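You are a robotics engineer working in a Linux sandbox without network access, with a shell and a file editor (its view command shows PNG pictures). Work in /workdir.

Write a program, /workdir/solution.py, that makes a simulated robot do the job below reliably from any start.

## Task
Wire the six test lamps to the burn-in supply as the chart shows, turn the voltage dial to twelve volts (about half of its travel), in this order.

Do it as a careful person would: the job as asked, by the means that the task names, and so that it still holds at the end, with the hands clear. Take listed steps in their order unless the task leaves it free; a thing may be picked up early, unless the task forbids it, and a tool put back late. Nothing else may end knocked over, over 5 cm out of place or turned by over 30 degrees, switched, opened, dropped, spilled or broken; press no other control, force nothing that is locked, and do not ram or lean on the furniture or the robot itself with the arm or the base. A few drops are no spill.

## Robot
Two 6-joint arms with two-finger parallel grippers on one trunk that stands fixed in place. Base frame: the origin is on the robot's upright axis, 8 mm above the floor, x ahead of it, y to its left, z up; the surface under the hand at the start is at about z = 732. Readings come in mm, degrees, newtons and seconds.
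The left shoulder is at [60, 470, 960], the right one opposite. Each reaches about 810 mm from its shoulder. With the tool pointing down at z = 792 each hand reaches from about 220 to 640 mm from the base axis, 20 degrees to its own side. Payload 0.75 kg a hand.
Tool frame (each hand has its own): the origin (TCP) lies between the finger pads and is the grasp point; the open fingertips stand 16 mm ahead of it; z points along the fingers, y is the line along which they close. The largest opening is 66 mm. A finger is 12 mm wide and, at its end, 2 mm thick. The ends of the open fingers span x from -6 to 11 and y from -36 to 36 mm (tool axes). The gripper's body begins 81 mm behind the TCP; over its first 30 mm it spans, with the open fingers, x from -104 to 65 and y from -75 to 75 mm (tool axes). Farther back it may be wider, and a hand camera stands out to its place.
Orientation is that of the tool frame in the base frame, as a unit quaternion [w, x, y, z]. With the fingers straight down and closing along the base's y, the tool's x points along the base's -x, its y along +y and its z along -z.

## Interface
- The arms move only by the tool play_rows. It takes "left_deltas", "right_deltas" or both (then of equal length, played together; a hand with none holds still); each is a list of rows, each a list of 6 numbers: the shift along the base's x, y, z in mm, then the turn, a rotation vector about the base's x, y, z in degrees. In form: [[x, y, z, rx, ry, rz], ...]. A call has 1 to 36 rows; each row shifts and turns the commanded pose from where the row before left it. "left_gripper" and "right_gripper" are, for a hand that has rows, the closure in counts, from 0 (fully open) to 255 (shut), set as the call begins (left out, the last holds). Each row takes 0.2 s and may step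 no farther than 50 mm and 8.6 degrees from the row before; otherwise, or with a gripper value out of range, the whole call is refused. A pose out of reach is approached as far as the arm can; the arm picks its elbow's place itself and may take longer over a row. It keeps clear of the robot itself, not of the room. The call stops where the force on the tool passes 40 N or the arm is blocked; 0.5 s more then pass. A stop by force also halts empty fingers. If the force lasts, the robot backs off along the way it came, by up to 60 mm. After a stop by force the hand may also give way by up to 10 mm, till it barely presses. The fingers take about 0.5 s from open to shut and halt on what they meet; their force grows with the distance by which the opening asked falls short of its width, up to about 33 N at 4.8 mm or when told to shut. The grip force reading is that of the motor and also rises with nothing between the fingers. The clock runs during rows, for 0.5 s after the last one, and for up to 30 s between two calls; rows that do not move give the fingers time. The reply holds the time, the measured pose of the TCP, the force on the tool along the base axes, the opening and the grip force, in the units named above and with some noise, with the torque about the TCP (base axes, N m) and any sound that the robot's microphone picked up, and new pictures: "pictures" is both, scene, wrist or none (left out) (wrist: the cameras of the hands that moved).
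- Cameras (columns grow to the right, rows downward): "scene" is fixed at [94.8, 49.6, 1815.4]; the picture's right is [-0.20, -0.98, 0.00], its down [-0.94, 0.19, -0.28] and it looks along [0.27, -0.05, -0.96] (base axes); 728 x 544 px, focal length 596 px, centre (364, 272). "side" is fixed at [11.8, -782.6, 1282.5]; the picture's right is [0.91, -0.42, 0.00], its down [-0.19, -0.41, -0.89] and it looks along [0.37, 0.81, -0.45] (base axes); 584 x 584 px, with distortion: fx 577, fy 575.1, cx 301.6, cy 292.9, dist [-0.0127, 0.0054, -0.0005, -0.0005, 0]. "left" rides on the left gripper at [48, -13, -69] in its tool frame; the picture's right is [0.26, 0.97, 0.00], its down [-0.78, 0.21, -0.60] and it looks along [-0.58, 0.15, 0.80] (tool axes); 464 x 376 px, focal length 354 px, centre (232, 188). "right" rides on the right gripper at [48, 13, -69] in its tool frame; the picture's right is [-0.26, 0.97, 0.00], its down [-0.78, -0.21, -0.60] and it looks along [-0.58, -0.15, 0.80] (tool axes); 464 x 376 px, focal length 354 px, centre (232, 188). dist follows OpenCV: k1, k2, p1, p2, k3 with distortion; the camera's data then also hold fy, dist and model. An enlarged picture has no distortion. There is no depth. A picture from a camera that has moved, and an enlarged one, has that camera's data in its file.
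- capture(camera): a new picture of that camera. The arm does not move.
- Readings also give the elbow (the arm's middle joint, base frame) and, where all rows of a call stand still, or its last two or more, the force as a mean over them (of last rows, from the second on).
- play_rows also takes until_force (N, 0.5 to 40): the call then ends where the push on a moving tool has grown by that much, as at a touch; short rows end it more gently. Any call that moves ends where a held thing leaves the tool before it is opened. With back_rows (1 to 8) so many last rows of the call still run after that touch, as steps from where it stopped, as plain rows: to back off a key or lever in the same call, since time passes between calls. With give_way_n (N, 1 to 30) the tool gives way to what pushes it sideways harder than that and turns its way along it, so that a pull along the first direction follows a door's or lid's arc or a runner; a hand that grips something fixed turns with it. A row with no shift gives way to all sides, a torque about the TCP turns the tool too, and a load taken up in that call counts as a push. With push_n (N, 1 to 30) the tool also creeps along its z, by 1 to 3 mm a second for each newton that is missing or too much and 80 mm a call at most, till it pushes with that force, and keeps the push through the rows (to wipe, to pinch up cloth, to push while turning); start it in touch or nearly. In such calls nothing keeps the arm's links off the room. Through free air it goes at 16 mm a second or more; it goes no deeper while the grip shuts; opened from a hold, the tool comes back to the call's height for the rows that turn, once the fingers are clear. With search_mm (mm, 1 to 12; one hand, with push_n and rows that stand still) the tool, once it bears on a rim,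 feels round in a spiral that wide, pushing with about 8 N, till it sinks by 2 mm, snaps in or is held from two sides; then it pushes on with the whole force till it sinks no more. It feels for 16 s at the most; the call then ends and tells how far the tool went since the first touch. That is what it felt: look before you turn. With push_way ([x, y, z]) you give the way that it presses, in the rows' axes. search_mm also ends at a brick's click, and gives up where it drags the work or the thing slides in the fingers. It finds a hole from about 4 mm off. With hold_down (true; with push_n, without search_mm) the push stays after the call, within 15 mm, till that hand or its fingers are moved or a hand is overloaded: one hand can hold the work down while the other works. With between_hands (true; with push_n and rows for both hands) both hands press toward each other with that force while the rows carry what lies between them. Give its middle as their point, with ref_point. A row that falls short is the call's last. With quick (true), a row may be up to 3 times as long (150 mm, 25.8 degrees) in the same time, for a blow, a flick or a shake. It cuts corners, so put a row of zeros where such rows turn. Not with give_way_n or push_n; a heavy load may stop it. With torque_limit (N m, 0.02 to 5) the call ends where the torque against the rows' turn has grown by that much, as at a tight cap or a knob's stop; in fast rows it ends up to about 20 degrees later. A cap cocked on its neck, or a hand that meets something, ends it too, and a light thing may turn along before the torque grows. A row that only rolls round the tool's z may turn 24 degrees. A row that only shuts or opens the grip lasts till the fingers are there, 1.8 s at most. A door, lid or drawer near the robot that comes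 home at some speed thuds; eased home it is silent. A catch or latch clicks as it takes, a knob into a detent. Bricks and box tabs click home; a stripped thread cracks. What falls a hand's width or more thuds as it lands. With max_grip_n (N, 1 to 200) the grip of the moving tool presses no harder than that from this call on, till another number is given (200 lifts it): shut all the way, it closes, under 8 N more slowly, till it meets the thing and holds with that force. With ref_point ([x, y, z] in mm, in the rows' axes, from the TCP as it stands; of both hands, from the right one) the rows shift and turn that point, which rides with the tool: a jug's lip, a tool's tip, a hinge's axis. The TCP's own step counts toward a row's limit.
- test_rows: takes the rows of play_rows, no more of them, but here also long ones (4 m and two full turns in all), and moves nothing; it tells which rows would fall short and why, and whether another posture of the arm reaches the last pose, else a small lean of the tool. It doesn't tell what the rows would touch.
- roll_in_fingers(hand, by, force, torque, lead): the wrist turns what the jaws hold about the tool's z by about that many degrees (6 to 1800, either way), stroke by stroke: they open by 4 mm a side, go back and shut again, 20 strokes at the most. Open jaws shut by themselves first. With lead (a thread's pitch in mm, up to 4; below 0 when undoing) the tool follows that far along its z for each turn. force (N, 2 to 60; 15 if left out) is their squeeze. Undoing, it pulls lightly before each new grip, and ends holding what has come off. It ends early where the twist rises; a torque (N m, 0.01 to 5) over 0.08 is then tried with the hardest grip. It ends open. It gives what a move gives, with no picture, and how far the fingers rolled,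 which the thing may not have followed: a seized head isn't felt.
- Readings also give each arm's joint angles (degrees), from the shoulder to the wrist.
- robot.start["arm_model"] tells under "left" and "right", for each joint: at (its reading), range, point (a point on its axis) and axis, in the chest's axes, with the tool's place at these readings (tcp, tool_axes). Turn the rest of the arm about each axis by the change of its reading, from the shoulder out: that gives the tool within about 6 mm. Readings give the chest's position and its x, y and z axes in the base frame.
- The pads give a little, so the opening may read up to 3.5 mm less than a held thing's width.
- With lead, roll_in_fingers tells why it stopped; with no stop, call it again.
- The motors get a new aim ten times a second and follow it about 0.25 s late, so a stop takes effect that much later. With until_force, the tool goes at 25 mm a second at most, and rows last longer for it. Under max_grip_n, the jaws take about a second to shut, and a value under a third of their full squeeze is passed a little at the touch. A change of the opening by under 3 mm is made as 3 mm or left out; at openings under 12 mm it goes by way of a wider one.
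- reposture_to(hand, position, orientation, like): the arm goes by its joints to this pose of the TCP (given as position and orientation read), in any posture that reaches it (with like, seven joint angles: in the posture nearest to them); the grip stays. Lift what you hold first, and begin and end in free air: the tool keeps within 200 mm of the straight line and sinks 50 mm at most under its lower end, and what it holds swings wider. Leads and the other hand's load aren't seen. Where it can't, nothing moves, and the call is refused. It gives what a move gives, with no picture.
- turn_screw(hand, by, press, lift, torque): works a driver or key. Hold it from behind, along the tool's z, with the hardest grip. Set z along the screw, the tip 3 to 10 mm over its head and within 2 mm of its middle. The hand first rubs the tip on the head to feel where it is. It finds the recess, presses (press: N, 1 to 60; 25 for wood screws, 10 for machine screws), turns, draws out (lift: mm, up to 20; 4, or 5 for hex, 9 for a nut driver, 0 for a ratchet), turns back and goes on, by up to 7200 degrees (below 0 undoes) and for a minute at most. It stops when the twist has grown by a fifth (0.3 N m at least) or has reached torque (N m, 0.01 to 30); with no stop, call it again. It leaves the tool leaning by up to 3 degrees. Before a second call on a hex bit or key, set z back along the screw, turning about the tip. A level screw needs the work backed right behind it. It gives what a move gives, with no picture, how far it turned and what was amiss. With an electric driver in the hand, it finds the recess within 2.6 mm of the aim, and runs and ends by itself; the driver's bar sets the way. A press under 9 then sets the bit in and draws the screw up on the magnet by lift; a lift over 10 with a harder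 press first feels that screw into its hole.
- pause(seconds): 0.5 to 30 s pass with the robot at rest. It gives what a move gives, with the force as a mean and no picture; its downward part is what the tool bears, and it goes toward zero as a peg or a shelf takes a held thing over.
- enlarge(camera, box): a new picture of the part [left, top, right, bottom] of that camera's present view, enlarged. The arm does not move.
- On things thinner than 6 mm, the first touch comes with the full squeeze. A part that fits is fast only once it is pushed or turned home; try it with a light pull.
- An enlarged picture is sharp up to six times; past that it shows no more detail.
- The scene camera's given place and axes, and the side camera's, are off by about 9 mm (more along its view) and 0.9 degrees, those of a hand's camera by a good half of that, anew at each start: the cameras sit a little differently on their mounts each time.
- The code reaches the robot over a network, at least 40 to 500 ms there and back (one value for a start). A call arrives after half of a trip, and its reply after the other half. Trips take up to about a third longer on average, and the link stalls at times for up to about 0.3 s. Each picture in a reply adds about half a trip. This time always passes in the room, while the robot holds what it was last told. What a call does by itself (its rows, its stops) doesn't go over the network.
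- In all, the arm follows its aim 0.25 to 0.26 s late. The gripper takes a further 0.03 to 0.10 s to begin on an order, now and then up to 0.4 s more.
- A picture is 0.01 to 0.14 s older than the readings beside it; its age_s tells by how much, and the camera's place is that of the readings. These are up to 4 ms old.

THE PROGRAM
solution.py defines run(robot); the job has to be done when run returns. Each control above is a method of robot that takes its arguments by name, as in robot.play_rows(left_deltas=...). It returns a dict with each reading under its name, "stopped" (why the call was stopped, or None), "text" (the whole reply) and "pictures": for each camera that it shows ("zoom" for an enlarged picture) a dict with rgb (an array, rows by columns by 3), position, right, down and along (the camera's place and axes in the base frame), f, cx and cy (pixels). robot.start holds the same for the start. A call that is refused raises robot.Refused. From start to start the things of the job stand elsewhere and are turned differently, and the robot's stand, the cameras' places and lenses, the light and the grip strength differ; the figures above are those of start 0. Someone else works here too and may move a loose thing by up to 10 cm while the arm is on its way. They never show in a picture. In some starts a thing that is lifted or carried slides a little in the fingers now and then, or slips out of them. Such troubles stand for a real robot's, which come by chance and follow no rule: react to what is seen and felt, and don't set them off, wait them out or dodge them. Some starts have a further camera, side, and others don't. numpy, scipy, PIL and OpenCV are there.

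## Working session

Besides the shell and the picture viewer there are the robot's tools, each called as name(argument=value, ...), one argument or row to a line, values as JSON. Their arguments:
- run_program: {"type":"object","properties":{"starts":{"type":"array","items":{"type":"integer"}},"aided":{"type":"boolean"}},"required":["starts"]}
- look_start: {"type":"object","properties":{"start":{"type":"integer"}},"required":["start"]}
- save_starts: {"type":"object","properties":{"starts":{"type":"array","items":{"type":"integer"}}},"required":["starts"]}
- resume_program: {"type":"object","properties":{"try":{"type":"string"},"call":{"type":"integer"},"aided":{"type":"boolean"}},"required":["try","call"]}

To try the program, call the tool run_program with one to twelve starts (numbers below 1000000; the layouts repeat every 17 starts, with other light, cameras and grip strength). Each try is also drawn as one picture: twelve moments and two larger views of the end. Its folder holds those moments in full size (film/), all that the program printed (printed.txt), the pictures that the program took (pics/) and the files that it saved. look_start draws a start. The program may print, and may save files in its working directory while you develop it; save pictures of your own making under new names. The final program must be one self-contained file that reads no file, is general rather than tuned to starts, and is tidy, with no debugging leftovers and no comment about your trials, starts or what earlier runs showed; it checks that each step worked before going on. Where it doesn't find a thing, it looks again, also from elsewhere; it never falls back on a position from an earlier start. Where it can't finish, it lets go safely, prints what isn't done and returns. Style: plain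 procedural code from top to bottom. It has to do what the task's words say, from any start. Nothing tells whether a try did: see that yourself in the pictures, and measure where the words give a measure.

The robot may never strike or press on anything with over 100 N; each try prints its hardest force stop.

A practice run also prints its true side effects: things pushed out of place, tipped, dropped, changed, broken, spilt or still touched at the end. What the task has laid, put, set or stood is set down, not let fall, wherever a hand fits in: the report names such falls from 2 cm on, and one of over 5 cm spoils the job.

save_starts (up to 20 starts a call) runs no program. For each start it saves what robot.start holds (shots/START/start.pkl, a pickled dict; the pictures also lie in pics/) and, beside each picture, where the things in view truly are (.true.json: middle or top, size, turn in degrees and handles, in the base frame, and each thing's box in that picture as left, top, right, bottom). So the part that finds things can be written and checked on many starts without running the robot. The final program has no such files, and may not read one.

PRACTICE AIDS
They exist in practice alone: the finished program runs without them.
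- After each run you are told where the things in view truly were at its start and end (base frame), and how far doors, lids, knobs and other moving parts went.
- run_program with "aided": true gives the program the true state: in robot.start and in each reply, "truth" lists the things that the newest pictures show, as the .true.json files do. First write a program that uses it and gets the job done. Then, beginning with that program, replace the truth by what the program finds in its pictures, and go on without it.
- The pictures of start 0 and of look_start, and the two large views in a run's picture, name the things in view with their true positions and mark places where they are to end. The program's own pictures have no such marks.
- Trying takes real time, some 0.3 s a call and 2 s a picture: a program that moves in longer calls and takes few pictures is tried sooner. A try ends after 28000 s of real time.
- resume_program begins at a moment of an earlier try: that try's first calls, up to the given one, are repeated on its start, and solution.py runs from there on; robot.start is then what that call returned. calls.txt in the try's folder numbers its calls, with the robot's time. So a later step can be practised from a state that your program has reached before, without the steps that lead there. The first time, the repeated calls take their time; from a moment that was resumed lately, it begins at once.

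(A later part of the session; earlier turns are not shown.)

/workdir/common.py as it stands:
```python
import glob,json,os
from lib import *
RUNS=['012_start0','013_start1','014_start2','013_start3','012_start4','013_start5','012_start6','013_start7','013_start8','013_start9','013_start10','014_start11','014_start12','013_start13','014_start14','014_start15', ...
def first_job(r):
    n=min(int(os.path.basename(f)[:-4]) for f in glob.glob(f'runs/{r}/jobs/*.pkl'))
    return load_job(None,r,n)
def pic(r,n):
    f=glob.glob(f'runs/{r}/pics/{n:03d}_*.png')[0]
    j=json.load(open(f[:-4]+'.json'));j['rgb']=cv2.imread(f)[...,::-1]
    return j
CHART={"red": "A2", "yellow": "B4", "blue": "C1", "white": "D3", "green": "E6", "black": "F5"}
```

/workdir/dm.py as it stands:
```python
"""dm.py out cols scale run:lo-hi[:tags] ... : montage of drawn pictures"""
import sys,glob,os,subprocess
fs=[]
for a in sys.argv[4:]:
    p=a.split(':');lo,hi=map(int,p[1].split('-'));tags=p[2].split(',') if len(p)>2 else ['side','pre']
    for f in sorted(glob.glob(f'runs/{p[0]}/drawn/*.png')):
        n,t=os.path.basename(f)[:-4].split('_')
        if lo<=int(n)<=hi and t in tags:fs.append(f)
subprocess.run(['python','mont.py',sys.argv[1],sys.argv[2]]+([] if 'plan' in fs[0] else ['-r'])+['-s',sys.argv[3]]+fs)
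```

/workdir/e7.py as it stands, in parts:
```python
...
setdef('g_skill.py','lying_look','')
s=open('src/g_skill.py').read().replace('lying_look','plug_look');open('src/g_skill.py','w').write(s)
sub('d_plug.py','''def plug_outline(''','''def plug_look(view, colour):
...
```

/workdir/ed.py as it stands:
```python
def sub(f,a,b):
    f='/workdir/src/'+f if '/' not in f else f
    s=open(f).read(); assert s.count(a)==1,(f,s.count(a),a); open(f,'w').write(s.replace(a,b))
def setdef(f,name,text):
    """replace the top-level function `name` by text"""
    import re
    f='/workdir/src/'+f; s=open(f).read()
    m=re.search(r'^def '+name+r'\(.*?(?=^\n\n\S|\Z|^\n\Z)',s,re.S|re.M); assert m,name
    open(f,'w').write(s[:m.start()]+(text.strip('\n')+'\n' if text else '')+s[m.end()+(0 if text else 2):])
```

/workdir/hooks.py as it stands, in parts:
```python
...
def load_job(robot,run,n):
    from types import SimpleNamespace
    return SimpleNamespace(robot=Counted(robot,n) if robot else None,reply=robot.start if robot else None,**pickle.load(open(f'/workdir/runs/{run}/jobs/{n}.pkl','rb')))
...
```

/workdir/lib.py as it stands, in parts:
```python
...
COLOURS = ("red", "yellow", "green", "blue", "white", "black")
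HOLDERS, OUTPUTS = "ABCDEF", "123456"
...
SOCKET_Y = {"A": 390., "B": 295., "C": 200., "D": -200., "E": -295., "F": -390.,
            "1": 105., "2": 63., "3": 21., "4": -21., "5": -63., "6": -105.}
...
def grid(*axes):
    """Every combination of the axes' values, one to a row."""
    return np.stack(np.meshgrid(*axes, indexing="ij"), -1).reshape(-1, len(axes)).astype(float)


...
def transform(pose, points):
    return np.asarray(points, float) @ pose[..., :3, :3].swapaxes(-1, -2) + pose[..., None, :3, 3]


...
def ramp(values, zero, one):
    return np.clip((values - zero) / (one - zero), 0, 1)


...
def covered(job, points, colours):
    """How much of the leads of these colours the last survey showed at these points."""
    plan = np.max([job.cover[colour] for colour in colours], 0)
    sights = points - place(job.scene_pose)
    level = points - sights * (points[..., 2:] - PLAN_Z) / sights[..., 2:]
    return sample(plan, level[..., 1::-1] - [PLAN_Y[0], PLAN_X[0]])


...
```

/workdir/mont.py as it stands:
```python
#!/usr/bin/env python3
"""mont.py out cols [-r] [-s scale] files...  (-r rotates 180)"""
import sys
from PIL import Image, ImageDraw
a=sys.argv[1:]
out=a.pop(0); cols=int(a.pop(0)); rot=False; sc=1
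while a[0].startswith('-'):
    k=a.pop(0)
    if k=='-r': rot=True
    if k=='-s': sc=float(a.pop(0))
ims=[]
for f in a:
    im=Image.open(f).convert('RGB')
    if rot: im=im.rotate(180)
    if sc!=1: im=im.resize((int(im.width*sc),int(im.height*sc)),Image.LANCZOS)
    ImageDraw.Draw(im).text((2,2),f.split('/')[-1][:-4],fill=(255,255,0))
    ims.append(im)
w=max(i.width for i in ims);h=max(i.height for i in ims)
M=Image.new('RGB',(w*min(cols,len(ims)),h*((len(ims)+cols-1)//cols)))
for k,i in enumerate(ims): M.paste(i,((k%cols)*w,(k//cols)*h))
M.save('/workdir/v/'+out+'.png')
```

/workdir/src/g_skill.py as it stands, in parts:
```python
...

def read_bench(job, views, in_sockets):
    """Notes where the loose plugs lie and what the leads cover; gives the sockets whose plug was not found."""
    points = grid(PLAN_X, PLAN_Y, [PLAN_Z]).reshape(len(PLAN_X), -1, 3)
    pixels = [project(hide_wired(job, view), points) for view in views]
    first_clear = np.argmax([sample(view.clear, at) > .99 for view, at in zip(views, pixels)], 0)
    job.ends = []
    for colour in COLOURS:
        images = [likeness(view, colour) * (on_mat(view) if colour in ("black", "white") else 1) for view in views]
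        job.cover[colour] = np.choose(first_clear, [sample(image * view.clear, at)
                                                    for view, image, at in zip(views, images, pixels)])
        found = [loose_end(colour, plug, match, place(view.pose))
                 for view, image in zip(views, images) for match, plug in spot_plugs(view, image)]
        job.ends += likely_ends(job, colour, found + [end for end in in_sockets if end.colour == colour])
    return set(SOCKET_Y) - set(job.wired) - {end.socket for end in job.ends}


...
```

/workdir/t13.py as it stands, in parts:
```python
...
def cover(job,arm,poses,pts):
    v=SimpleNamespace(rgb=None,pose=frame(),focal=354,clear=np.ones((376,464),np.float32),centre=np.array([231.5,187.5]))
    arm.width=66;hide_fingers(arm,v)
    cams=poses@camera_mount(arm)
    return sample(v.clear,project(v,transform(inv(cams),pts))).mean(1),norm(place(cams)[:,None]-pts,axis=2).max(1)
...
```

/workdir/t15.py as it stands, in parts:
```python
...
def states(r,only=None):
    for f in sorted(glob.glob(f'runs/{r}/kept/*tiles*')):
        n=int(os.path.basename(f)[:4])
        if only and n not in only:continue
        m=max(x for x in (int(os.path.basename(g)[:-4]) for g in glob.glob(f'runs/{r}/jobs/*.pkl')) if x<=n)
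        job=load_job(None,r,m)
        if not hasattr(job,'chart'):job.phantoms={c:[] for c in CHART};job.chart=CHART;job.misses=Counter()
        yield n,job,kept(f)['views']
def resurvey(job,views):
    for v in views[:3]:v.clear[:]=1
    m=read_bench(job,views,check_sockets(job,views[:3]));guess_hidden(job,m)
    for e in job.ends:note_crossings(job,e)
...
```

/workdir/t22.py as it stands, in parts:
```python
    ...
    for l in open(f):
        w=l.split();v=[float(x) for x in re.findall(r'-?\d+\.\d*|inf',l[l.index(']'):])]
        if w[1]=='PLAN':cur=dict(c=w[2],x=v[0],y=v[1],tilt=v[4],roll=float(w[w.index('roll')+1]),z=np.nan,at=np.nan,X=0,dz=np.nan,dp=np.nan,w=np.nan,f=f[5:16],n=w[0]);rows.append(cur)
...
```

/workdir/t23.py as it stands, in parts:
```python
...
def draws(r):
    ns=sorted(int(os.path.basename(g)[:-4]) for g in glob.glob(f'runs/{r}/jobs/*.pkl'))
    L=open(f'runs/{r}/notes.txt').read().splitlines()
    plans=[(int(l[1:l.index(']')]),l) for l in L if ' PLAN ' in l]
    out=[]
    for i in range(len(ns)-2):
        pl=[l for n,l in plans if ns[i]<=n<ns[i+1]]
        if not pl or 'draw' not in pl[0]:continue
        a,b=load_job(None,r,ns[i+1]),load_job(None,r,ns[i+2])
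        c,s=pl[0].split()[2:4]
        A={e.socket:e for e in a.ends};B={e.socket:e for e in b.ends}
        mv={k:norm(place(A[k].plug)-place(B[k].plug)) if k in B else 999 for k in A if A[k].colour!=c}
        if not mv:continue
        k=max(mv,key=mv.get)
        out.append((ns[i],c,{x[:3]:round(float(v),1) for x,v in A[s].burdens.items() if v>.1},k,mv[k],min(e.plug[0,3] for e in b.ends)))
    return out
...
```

resume_program(
  try="020_start61",
  call=103,
)

```text
start 61: the program ran to its end; ended at 240 s after 15 calls; force stops 0; side effects: bi blue lead a is still touched; picture: runs/021_start61/film.png
truly, at the start (base frame, mm): red lead middle [436.0, 204.0, 740.0]; red plug middle [480.0, 451.0, 743.0], turned -101.0 degrees; red plug middle [393.0, -43.0, 743.0], turned -77.0 degrees; yellow lead middle [317.0, -48.0, 741.0]; yellow plug middle [288.0, 202.0, 743.0], turned 6.0 degrees; yellow plug middle [350.0, -296.0, 743.0], turned -100.0 degrees; blue lead middle [447.0, 60.0, 740.0]; blue plug middle [472.0, 311.0, 743.0], turned -175.0 degrees; blue plug middle [423.0, -190.0, 743.0], turned -82.0 degrees; white lead middle [337.0, 163.0, 741.0]; white plug middle [352.0, 414.0, 743.0], turned 84.0 degrees; white plug middle [339.0, -88.0, 743.0], turned -81.0 degrees; green lead middle [448.0, 170.0, 741.0]; green plug middle [434.0, 414.0, 743.0], turned -19.0 degrees; green plug middle [411.0, -60.0, 744.0], turned -133.0 degrees; black lead middle [331.0, 45.0, 740.0]
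truly, at the end (base frame, mm): red lead middle [377.0, 236.0, 743.0]; red plug middle [447.0, 429.0, 743.0], turned -60.0 degrees; red plug middle [394.0, -4.0, 743.0], turned 177.0 degrees; yellow lead middle [385.0, 380.0, 740.0]; yellow plug middle [398.0, 631.0, 744.0], turned -91.0 degrees; yellow plug middle [377.0, 128.0, 743.0], turned 84.0 degrees; blue lead middle [430.0, 86.0, 798.0]; blue plug middle [440.0, 256.0, 962.0], turned 64.0 degrees; blue plug middle [427.0, -147.0, 743.0], turned 159.0 degrees; white lead middle [322.0, -178.0, 740.0]; white plug middle [313.0, 73.0, 744.0], turned -90.0 degrees; white plug middle [337.0, -428.0, 744.0], turned -95.0 degrees; green lead middle [383.0, -222.0, 740.0]; green plug middle [345.0, 27.0, 746.0], turned 165.0 degrees; green plug middle [426.0, -470.0, 743.0], turned -36.0 degrees; black lead middle [331.0, 45.0, 740.0]
```

```bash
cd /workdir && ls runs/021_start61/pics/*.png; python mont.py a 4 -r -s 0.8 runs/021_start61/pics/*left.png runs/021_start61/pics/*zoom.png
```

```text
runs/021_start61/pics/130_left.png
runs/021_start61/pics/131_side.png
runs/021_start61/pics/132_zoom.png
runs/021_start61/pics/134_left.png
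runs/021_start61/pics/135_side.png
runs/021_start61/pics/136_zoom.png
runs/021_start61/pics/138_left.png
runs/021_start61/pics/139_side.png
runs/021_start61/pics/140_zoom.png
runs/021_start61/pics/142_left.png
runs/021_start61/pics/143_side.png
runs/021_start61/pics/144_zoom.png
```

View /workdir/v/a.png

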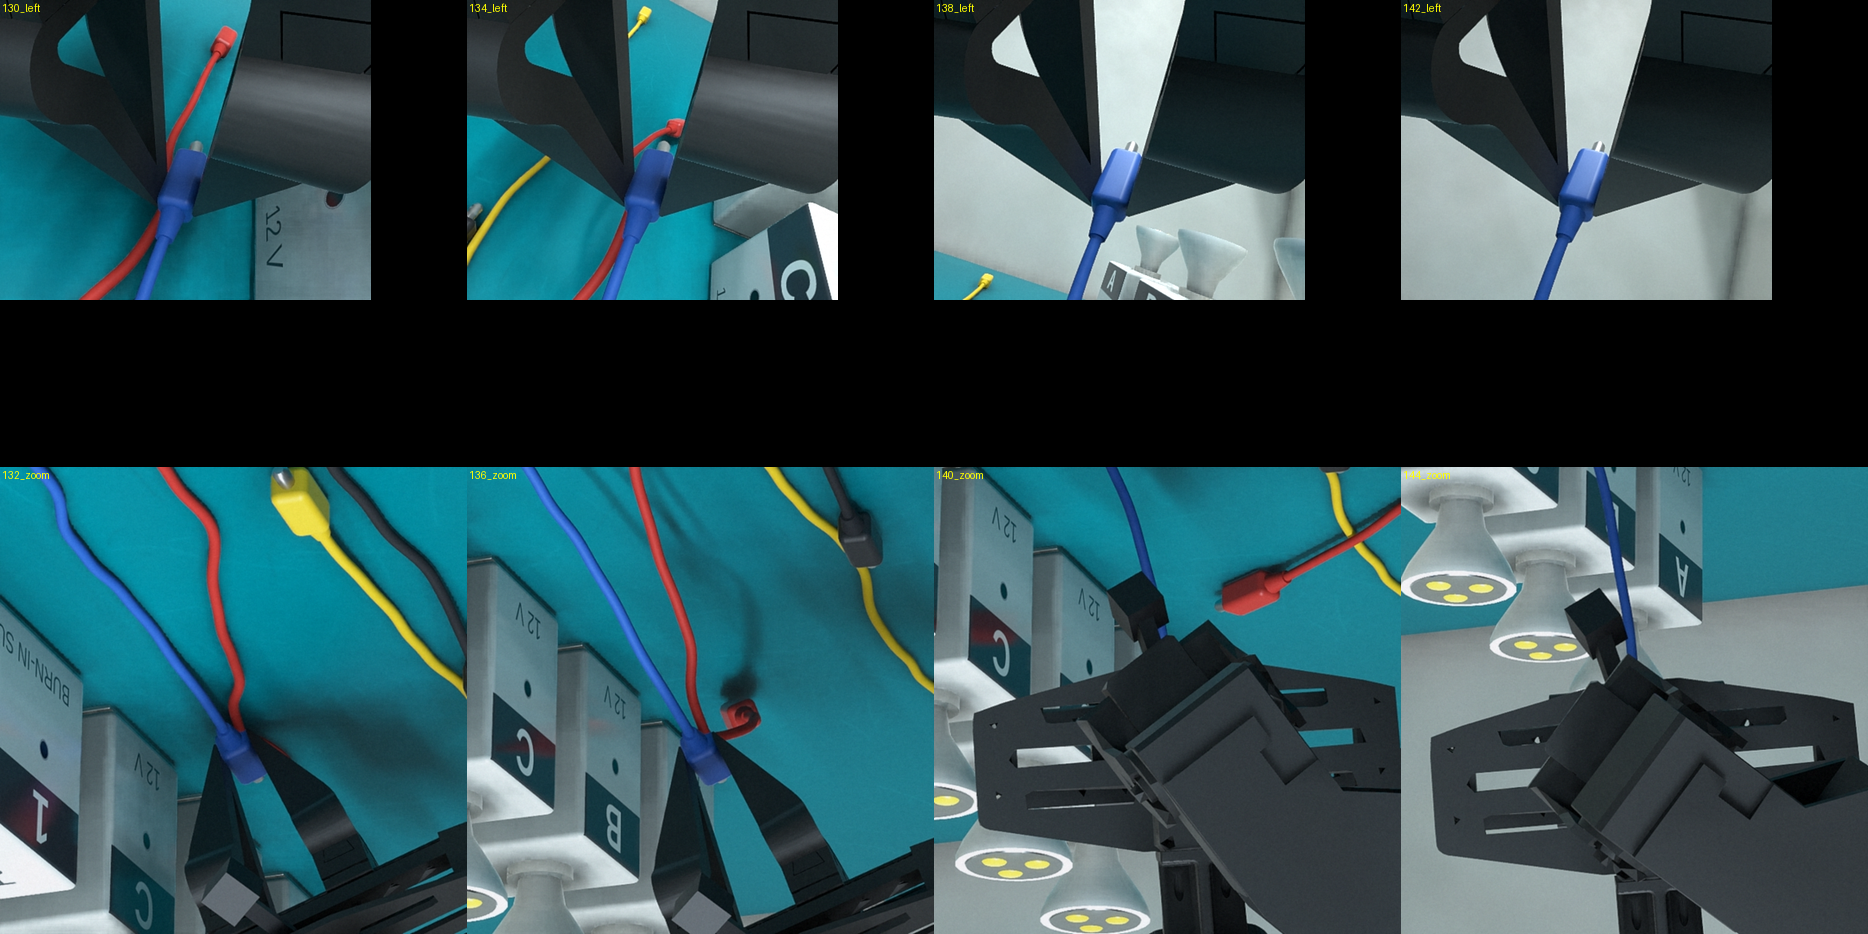

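```bash
cd /workdir && python dm.py a 2 0.7 020_start59:0-260:plan
```

```text
(no output)
```

View /workdir/v/a.png

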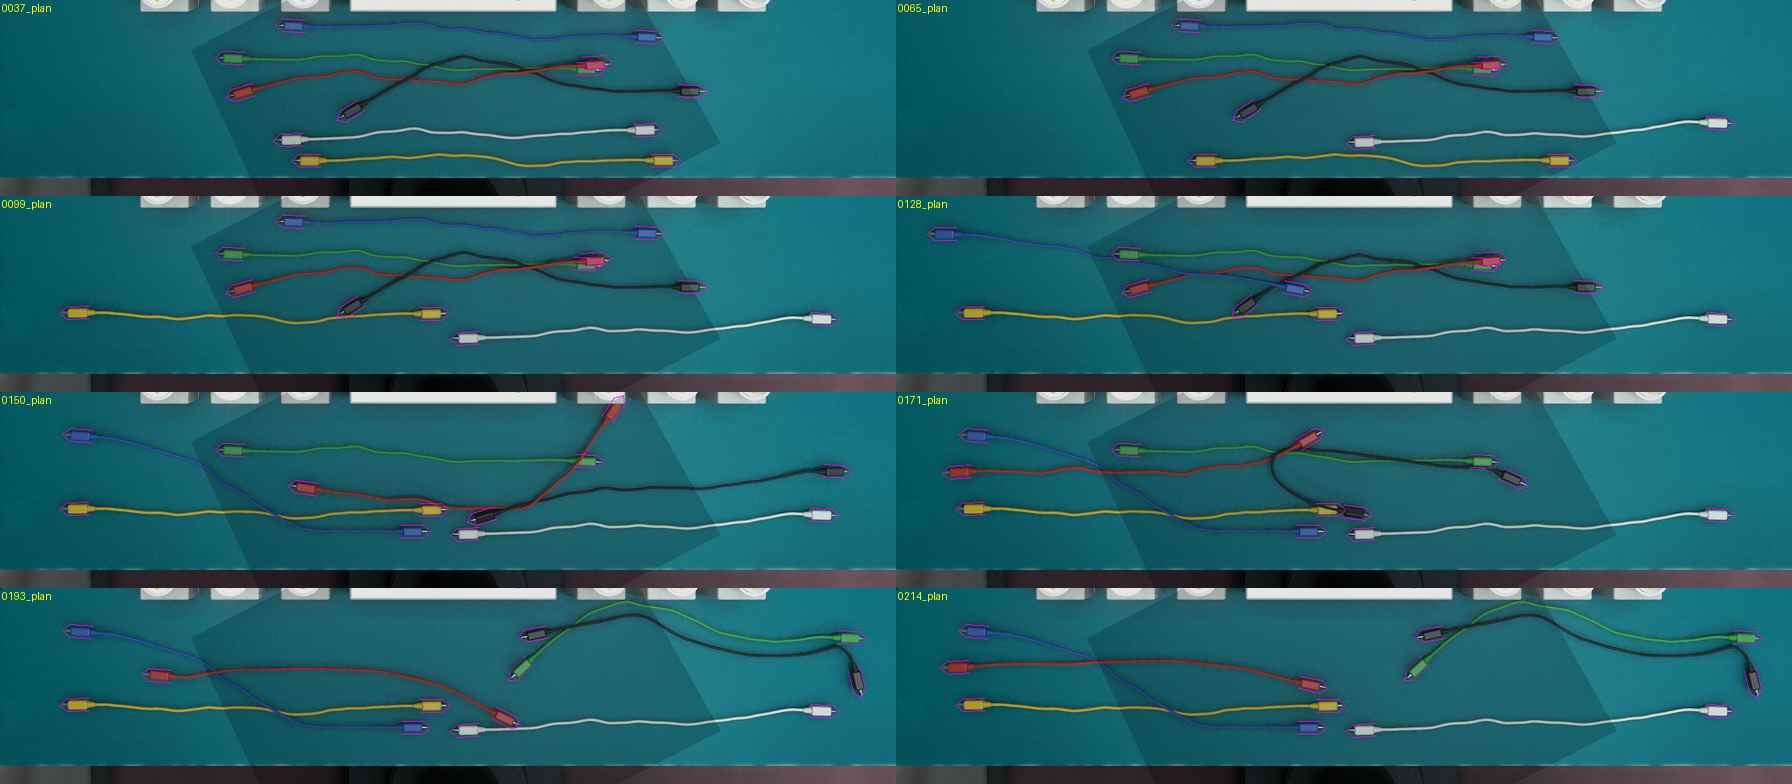

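```bash
cd /workdir && cat runs/01[2-9]_*/notes.txt runs/020_*/notes.txt | grep STOPPED | sed 's/.*STOPPED//; s/[0-9]\+/N/g' | cut -c1-110 | sort | uniq -c | sort -rn | head; grep -l -i "left the\|leaves the\|slipp" runs/0*/texts.txt | head -20; grep -h "gave up" runs/018*/notes.txt | head -20; cat > t24.py <<'E'
from common import *
import sys,re
for r in sorted(glob.glob(f'runs/{sys.argv[1]}_*')):
    r=r[5:]
    ns=sorted(int(os.path.basename(g)[:-4]) for g in glob.glob(f'runs/{r}/jobs/*.pkl'))
    o=[]
    for l in open(f'runs/{r}/notes.txt'):
        n=int(l[1:l.index(']')]);w=l.split()
        if w[1]=='PLAN':c=w[2]
        if w[1]=='hoist':
            v=[float(x) for x in re.findall(r'-?\d+\.\d*|inf',l)]
            later=[m for m in ns if m>n]
            if len(later)<2:continue
            b=load_job(None,r,later[1]);t=[e for e in b.ends if e.socket==CHART[c][1]]
            if t:o.append(f"{c[:3]}({v[0]:.0f},{v[1]:.0f},{v[2]:.0f}) {v[-3]:.0f}:{t[0].plug[0,3]-v[-3]:+.0f},{(t[0].plug[1,3]-v[-2])*np.sign(v[-2]):+.0f}")
    print(r[9:],' | '.join(o))
E
python t24.py 020
```

```text
    113  stopped in row N (left hand): the force on the tool passed its limit at N N (the readings are from after the 
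     60  stopped in row N (right hand): the force on the tool passed its limit at N N (the readings are from after the
      4  stopped in row N (right hand): the arm was blocked; the commanded pose is now the measured one
      3  stopped in row N (left hand): the arm was blocked; the commanded pose is now the measured one
      2  stopped in row N (left hand): the arm was blocked (hand on something outside); the commanded pose is now the 
      1  stopped in row N (right hand): the held thing left the tool; the commanded pose is now the measured one
      1  stopped in row N (left hand): the arm was blocked (upper arm on something outside); the commanded pose is now
runs/015_start2/texts.txt
[1474] gave up 12.00
[401] gave up 11.90
51 red(80,-40,0) -90:-20,-10 | blu(70,-40,0) -65:-25,-7 | whi(60,-40,0) -182:+37,-11 | gre(60,-40,0) -65:-42,-7 | yel(80,-40,0) -168:-54,+96
58 whi(70,-60,0) -165:-19,-6 | yel(60,-40,0) -165:+15,-3 | gre(80,-20,0) -55:-37,-6 | red(70,-20,0) -88:-14,-10 | bla(70,-40,0) -132:-17,-10
59 whi(70,-60,0) -165:-28,-6 | yel(60,-20,0) -172:+14,-11 | blu(60,-20,0) -45:-78,-4 | bla(70,-60,0) -122:-45,-3 | red(60,-20,0) -105:+48,-3 | gre(70,-40,0) -65:-39,+31
60 whi(70,-60,0) -165:-52,+1 | gre(80,-20,0) -65:-34,-7 | red(70,-40,0) -98:-30,-11 | bla(70,-40,0) -150:-27,-8 | blu(80,-20,0) -65:-14,-8
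61 yel(60,-20,0) -115:-13,-9 | whi(80,-60,0) -138:-52,-6 | gre(80,-40,0) -151:-6,-6 | blu(60,-20,0) -58:-33,-9
62 red(70,-20,0) -105:-14,-9 | bla(70,-40,0) -112:-36,-7 | gre(70,-40,0) -55:-45,-6 | blu(60,-40,0) -65:-37,-8 | whi(70,-40,0) -190:+28,-6
63 whi(70,-60,0) -165:-53,-2 | bla(70,-40,0) -115:-27,-5 | red(60,-40,0) -115:-2,-10 | gre(70,-20,0) -110:-15,-7 | blu(70,-20,0) -65:-31,-8
67 whi(70,-40,0) -165:-10,-8 | yel(70,-40,0) -165:-16,-6 | blu(60,-40,0) -45:-59,-3 | gre(70,-40,0) -62:-35,-5 | bla(70,-40,0) -140:-19,-6
```

```bash
cd /workdir && cp -r src src_020 && cat > t25.py <<'E'
from common import *
import sys
Zn=grid(range(-45,13,2),range(-14,15,2),[0])
vals=[]
for r in sorted(glob.glob('runs/020_*')+glob.glob('runs/019_*')):
    r=r[5:]
    ns=sorted(int(os.path.basename(g)[:-4]) for g in glob.glob(f'runs/{r}/jobs/*.pkl'))
    o=[]
    for n in ns[1:]:
        job=load_job(None,r,n)
        for e in job.ends:
            for c in COLOURS:
                if c!=e.colour:
                    v=covered(job,transform(e.plug,Zn),[c]);a=v.mean();vals.append((c,a))
                    if a>.004 and n==ns[1]:o.append(f"{e.colour[:3]}{e.socket}<{c[:3]}{a*100:.1f}")
    print(r,' '.join(o))
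for c in COLOURS:print(c,np.histogram([a for k,a in vals if k==c],[0,.001,.004,.01,.02,.04,.08,1])[0])
E
python t25.py
```

```text
019_start51 red2<bla9.3 redA<bla4.4 yel4<gre0.8 yel4<bla3.3 yelB<gre2.1 yelB<bla2.9 whiD<bla3.6 whi3<gre15.9 whi3<bla2.2 blaF<yel5.0 blaF<gre0.4 blaF<whi1.2
019_start53 red2<bla13.5 redA<bla4.4 yel4<gre2.2 yel4<bla0.5 yelB<gre1.7 whiD<bla1.2 whi3<bla10.8
019_start63 red2<gre0.9 red2<blu10.4 red2<bla5.3 redA<bla7.2 yel4<gre3.4 yel4<bla2.5 yelB<gre4.6 yelB<bla0.5 greE<blu2.4 whiD<bla3.0 whi3<bla1.6
019_start64 red2<bla17.5 redA<bla6.3 yel4<gre0.8 yel4<bla5.5 yelB<gre2.4 yelB<bla3.0 whiD<bla2.8 whi3<bla3.0
019_start66 red2<bla8.6 redA<bla5.6 yel4<gre3.4 yel4<bla1.5 yelB<gre5.8 yelB<bla0.6 blu1<bla2.5 bluC<gre7.4 whiD<bla3.3 whi3<bla3.0 blaF<whi5.9 bla5<gre11.0
019_start67 red2<bla16.8 redA<bla7.7 yel4<gre3.7 yel4<bla1.7 yelB<gre3.3 yelB<whi3.4 yelB<bla2.0 greE<bla3.0 whiD<bla1.9 whi3<bla1.1
020_start51 red2<bla9.3 redA<bla5.8 yel4<gre0.8 yel4<bla3.3 yelB<gre2.1 yelB<bla2.9 whiD<bla3.1 whi3<gre15.9 whi3<bla2.2 blaF<yel5.0 blaF<gre0.4 blaF<whi1.2
020_start58 red2<yel0.5 red2<gre29.8 red2<whi1.5 red2<bla6.3 redA<bla6.0 yel4<gre3.3 yel4<bla0.9 yelB<gre2.9 yelB<bla0.8 greE<red6.9 greE<bla4.9 whiD<bla2.6 whi3<bla2.4
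020_start59 red2<yel4.4 red2<gre12.0 red2<whi1.0 red2<bla5.7 redA<bla6.4 yel4<gre2.7 yel4<bla1.8 yelB<gre3.3 yelB<bla1.5 greE<red22.9 greE<yel4.5 greE<bla5.8 bluC<bla4.3 whiD<bla3.6 whi3<bla2.3
020_start60 red2<bla7.1 redA<bla7.3 yel4<gre3.9 yel4<bla1.4 yelB<gre2.6 yelB<bla2.0 whiD<bla2.3 whi3<bla8.4 bla5<whi0.5
020_start61 red2<bla7.2 redA<bla6.0 yel4<gre2.6 yel4<bla1.8 yelB<gre2.5 yelB<whi0.6 yelB<bla2.5 greE<red1.0 greE<blu9.7 greE<bla1.1 bluC<red13.3 bluC<bla4.9 whiD<yel1.7 whiD<bla3.1 whi3<bla3.4 bla5<whi5.9
020_start62 red2<bla7.7 redA<bla6.9 yel4<gre1.9 yel4<whi0.4 yel4<bla2.4 yelB<gre1.5 yelB<whi0.6 yelB<bla2.2 whiD<yel1.4 whiD<bla3.9 whi3<bla2.9 blaF<yel7.5 blaF<gre0.5
020_start63 red2<gre0.9 red2<blu10.4 red2<bla5.4 redA<bla7.2 yel4<gre3.4 yel4<bla2.5 yelB<gre4.6 yelB<bla0.5 greE<blu2.4 whiD<bla2.8 whi3<bla1.6
020_start67 red2<bla16.8 redA<bla7.7 yel4<gre3.7 yel4<bla1.7 yelB<gre3.3 yelB<whi3.4 yelB<bla2.0 greE<bla3.0 whiD<bla1.9 whi3<bla1.1
red [772  11   5   3   5  19  25]
yellow [757   8   9  13  12  22  19]
green [580  12  42  39 101  34  32]
blue [786   2   1   2  12   4  33]
white [697  82  29  10  11   9   2]
black [234  52  47  89 166 182  70]
```

```bash
cd /workdir && cat > t26.py <<'E'
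from common import *
import sys
PAL=dict(red=(255,0,0),yellow=(255,255,0),green=(0,255,0),blue=(0,80,255),white=(255,255,255),black=(255,0,255))
def paint(cover):
    return np.clip(sum(cover[c][...,None]*np.array(PAL[c]) for c in COLOURS),0,255).astype(np.uint8)[::-1,::-1][:,245:1045]
rows=[]
for r in sys.argv[1:]:
    ns=sorted(int(os.path.basename(g)[:-4]) for g in glob.glob(f'runs/{r}/jobs/*.pkl'))
    job=load_job(None,r,ns[1])
    cl={c:ramp(cv2.morphologyEx(job.cover[c].astype(np.float32),cv2.MORPH_OPEN,np.ones((3,3))),.1,.5) for c in COLOURS}
    rows.append(np.hstack([paint(job.cover),paint(cl)]))
cv2.imwrite('v/a.png',np.vstack(rows)[...,::-1])
E
python t26.py 020_start67 020_start59 020_start58 019_start64
```

```text
(no output)
```

View /workdir/v/a.png

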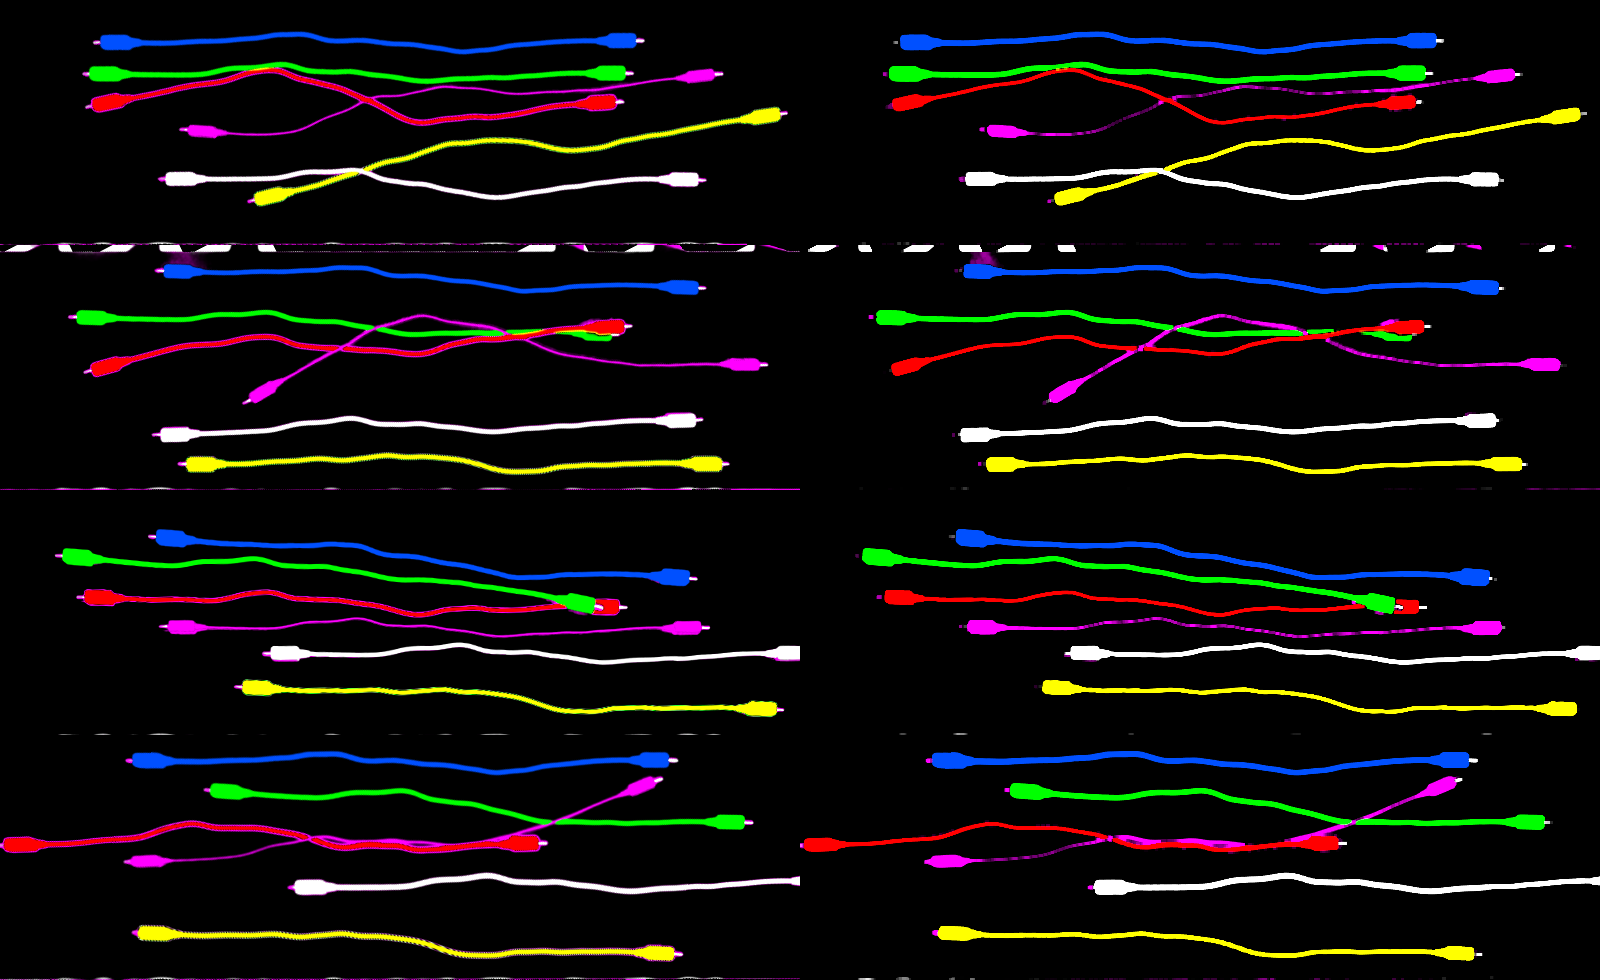

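```bash
cd /workdir && cat > e.py <<'E'
from ed import *
G='src/g_skill.py';F='src/f_plan.py'
sub(G,'''def read_bench(job, views, in_sockets):''','''def without_fringes(plans):
    """Plans of the leads by colour, rid of the fringes where one colour and the mat blend into another colour."""
    cores = {colour: ramp(cv2.morphologyEx(plan, cv2.MORPH_OPEN, np.ones((3, 3))), .15, .6)
             for colour, plan in plans.items()}
    fringes = {colour: cv2.dilate(sum(cores.values()) - core, np.ones((5, 5))) for colour, core in cores.items()}
    return {colour: np.maximum(cores[colour], ramp(plan, .15, .6) - fringes[colour]) for colour, plan in plans.items()}


def read_bench(job, views, in_sockets):''')
sub(G,'''    return set(SOCKET_Y) - set(job.wired) - {end''','''    job.cover = without_fringes(job.cover)
    return set(SOCKET_Y) - set(job.wired) - {end''')
E
cat ed.py; python e.py; python build.py; cat > t25.py <<'E'
from t15 import *
import hooks
lib.note=lambda *a:None
Zn=grid(range(-45,13,2),range(-14,15,2),[0])
for r in '020_start51 018_start52 019_start53 018_start54 018_start55 018_start56 018_start57 020_start58 020_start59 020_start60 020_start61 020_start62 020_start63 019_start64 018_start65 019_start66 020_start67'.split():
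    n,job,views=next(states(r));resurvey(job,views)
    ns=sorted(int(os.path.basename(g)[:-4]) for g in glob.glob(f'runs/{r}/jobs/*.pkl'));old=load_job(None,r,ns[1])
    o=[]
    for e in job.ends:
        for c in COLOURS:
            if c!=e.colour:
                a=covered(job,transform(e.plug,Zn),[c]).mean()
                if a>.008:o.append(f"{e.colour[:3]}{e.socket}<{c[:3]}{a*100:.0f}")
    B=lambda j:' '.join(f"{c[:3]}/{e.colour[:3]}{v:.1f}" for e in j.ends if e.socket in HOLDERS for c,v in e.burdens.items() if v>.05 and c!=e.colour)
    print(int(r[9:])%17,' '.join(o),'|',B(job),'| old' ,B(old) if B(old)!=B(job) else '=')
E
python t25.py
```

```text
def sub(f,a,b):
    f='/workdir/src/'+f if '/' not in f else f
    s=open(f).read(); assert s.count(a)==1,(f,s.count(a),a); open(f,'w').write(s.replace(a,b))
def setdef(f,name,text):
    """replace the top-level function `name` by text"""
    import re
    f='/workdir/src/'+f; s=open(f).read()
    m=re.search(r'^def '+name+r'\(.*?(?=^\n\n\S|\Z|^\n\Z)',s,re.S|re.M); assert m,name
    open(f,'w').write(s[:m.start()]+(text.strip('\n')+'\n' if text else '')+s[m.end()+(0 if text else 2):])
0 whi3<gre17 blaF<yel5 | whi/yel2.0 whi/gre1.0 bla/gre1.0 yel/bla2.0 gre/bla1.0 whi/bla1.0 | old whi/yel2.0 whi/gre1.0 bla/gre1.0 yel/bla2.0
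1 red2<blu5 bluC<red12 | gre/red1.0 blu/gre1.0 red/blu1.0 gre/bla1.0 | old gre/red1.0 blu/gre0.3 red/blu1.0 gre/bla1.0
2 red2<bla10 whi3<bla10 | whi/red1.0 red/gre1.0 | old =
3 red2<gre8 red2<whi16 red2<bla3 greE<whi6 bluC<red13 | gre/red1.0 whi/bla1.0 | old =
4 greE<blu11 greE<whi3 blu1<whi10 whi3<bla14 | whi/red1.0 gre/blu1.0 blu/whi3.0 | old =
5 red2<bla2 greE<whi10 greE<bla2 gre6<blu2 | bla/red1.0 gre/blu1.0 red/bla1.0 | old =
6 red2<bla1 gre6<red13 whiD<yel17 |  | old =
7 red2<gre30 red2<whi1 red2<bla1 greE<red7 greE<bla1 | gre/red1.0 | old =
8 red2<gre12 red2<bla3 greE<red24 greE<bla3 bluC<bla3 | bla/red1.0 red/gre4.0 bla/gre3.0 red/bla1.0 gre/bla1.0 | old bla/red1.0 red/gre4.0 yel/gre0.6 bla/gre3.0 red/bla1.0
9 whi3<bla5 | whi/bla1.0 | old =
10 greE<red1 greE<blu10 bluC<red14 whiD<yel2 bla5<whi6 | gre/red1.0 gre/blu3.0 yel/bla2.0 whi/bla1.0 | old yel/red0.2 gre/red1.0 gre/blu3.0 yel/bla2.0 whi/bla1.0
11 blaF<yel8 | whi/yel3.0 bla/yel1.0 red/bla2.0 | old =
12 red2<gre1 red2<blu11 greE<blu3 | red/gre1.0 red/blu1.0 gre/blu3.0 whi/bla3.0 | old =
13 red2<bla12 | bla/red1.0 bla/gre2.0 red/bla2.0 gre/bla4.0 | old bla/red1.0 bla/gre1.6 red/bla2.0
14 whi3<bla9 | gre/blu1.0 yel/whi1.0 yel/bla3.0 | old =
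15 bluC<gre8 blaF<whi5 bla5<gre11 | red/bla1.0 | old =
16 red2<bla9 yelB<whi4 greE<bla3 | whi/yel3.0 red/bla1.0 | old =
```

```bash
cd /workdir && cat > e.py <<'E'
from ed import *
setdef('g_skill.py','without_fringes','''
def without_fringes(plans):
    """Plans of the leads by colour, rid of the fringes where a warm colour and the mat blend into another colour."""
    cores = {colour: cv2.morphologyEx(plan, cv2.MORPH_OPEN, np.ones((3, 3))) for colour, plan in plans.items()}
    fringes = cv2.dilate(cores["red"] + cores["yellow"] + cores["white"], np.ones((5, 5)))
    return {colour: ramp(np.maximum(cores[colour], plan - fringes), .15, .6) for colour, plan in plans.items()}
''')
E
python e.py; python build.py; python t25.py
```

```text
0 whi3<gre17 blaF<yel5 | whi/yel2.0 whi/gre1.0 bla/gre1.0 yel/bla2.0 whi/bla1.0 | old whi/yel2.0 whi/gre1.0 bla/gre1.0 yel/bla2.0
1 red2<blu5 bluC<red12 | gre/red1.0 blu/gre1.0 red/blu1.0 gre/bla1.0 | old gre/red1.0 blu/gre0.3 red/blu1.0 gre/bla1.0
2 red2<bla10 whi3<bla10 | whi/red1.0 red/gre1.0 | old =
3 red2<gre8 red2<whi16 red2<bla3 greE<whi6 bluC<red13 | gre/red1.0 whi/bla1.0 | old =
4 greE<blu11 greE<whi3 blu1<whi10 whi3<bla14 | whi/red1.0 gre/blu1.0 blu/whi3.0 | old =
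5 red2<bla2 greE<whi10 greE<bla2 gre6<blu2 | bla/red1.0 gre/blu1.0 red/bla1.0 | old =
6 red2<bla1 gre6<red13 whiD<yel17 |  | old =
7 red2<gre30 red2<whi1 red2<bla2 greE<red7 greE<bla3 | gre/red1.0 | old =
8 red2<gre12 red2<bla3 greE<red24 greE<bla3 bluC<bla3 | bla/red1.0 red/gre4.0 bla/gre2.9 red/bla1.0 | old bla/red1.0 red/gre4.0 yel/gre0.6 bla/gre3.0 red/bla1.0
9 whi3<bla5 | whi/bla1.0 | old =
10 greE<red1 greE<blu10 bluC<red14 whiD<yel2 bla5<whi6 | gre/red1.0 gre/blu3.0 yel/bla2.0 whi/bla1.0 | old yel/red0.2 gre/red1.0 gre/blu3.0 yel/bla2.0 whi/bla1.0
11 blaF<yel8 | whi/yel3.0 bla/yel1.0 red/bla2.0 | old =
12 red2<gre1 red2<blu11 greE<blu3 | red/gre1.0 red/blu1.0 gre/blu3.0 whi/bla3.0 | old =
13 red2<bla12 | bla/red1.0 bla/gre2.0 red/bla2.0 | old bla/red1.0 bla/gre1.6 red/bla2.0
14 whi3<bla9 | gre/blu1.0 yel/whi1.0 yel/bla3.0 | old =
15 bluC<gre8 blaF<whi5 bla5<gre11 | red/bla1.0 | old =
16 red2<bla9 yelB<whi4 greE<bla3 | whi/yel3.0 red/bla1.0 | old =
```

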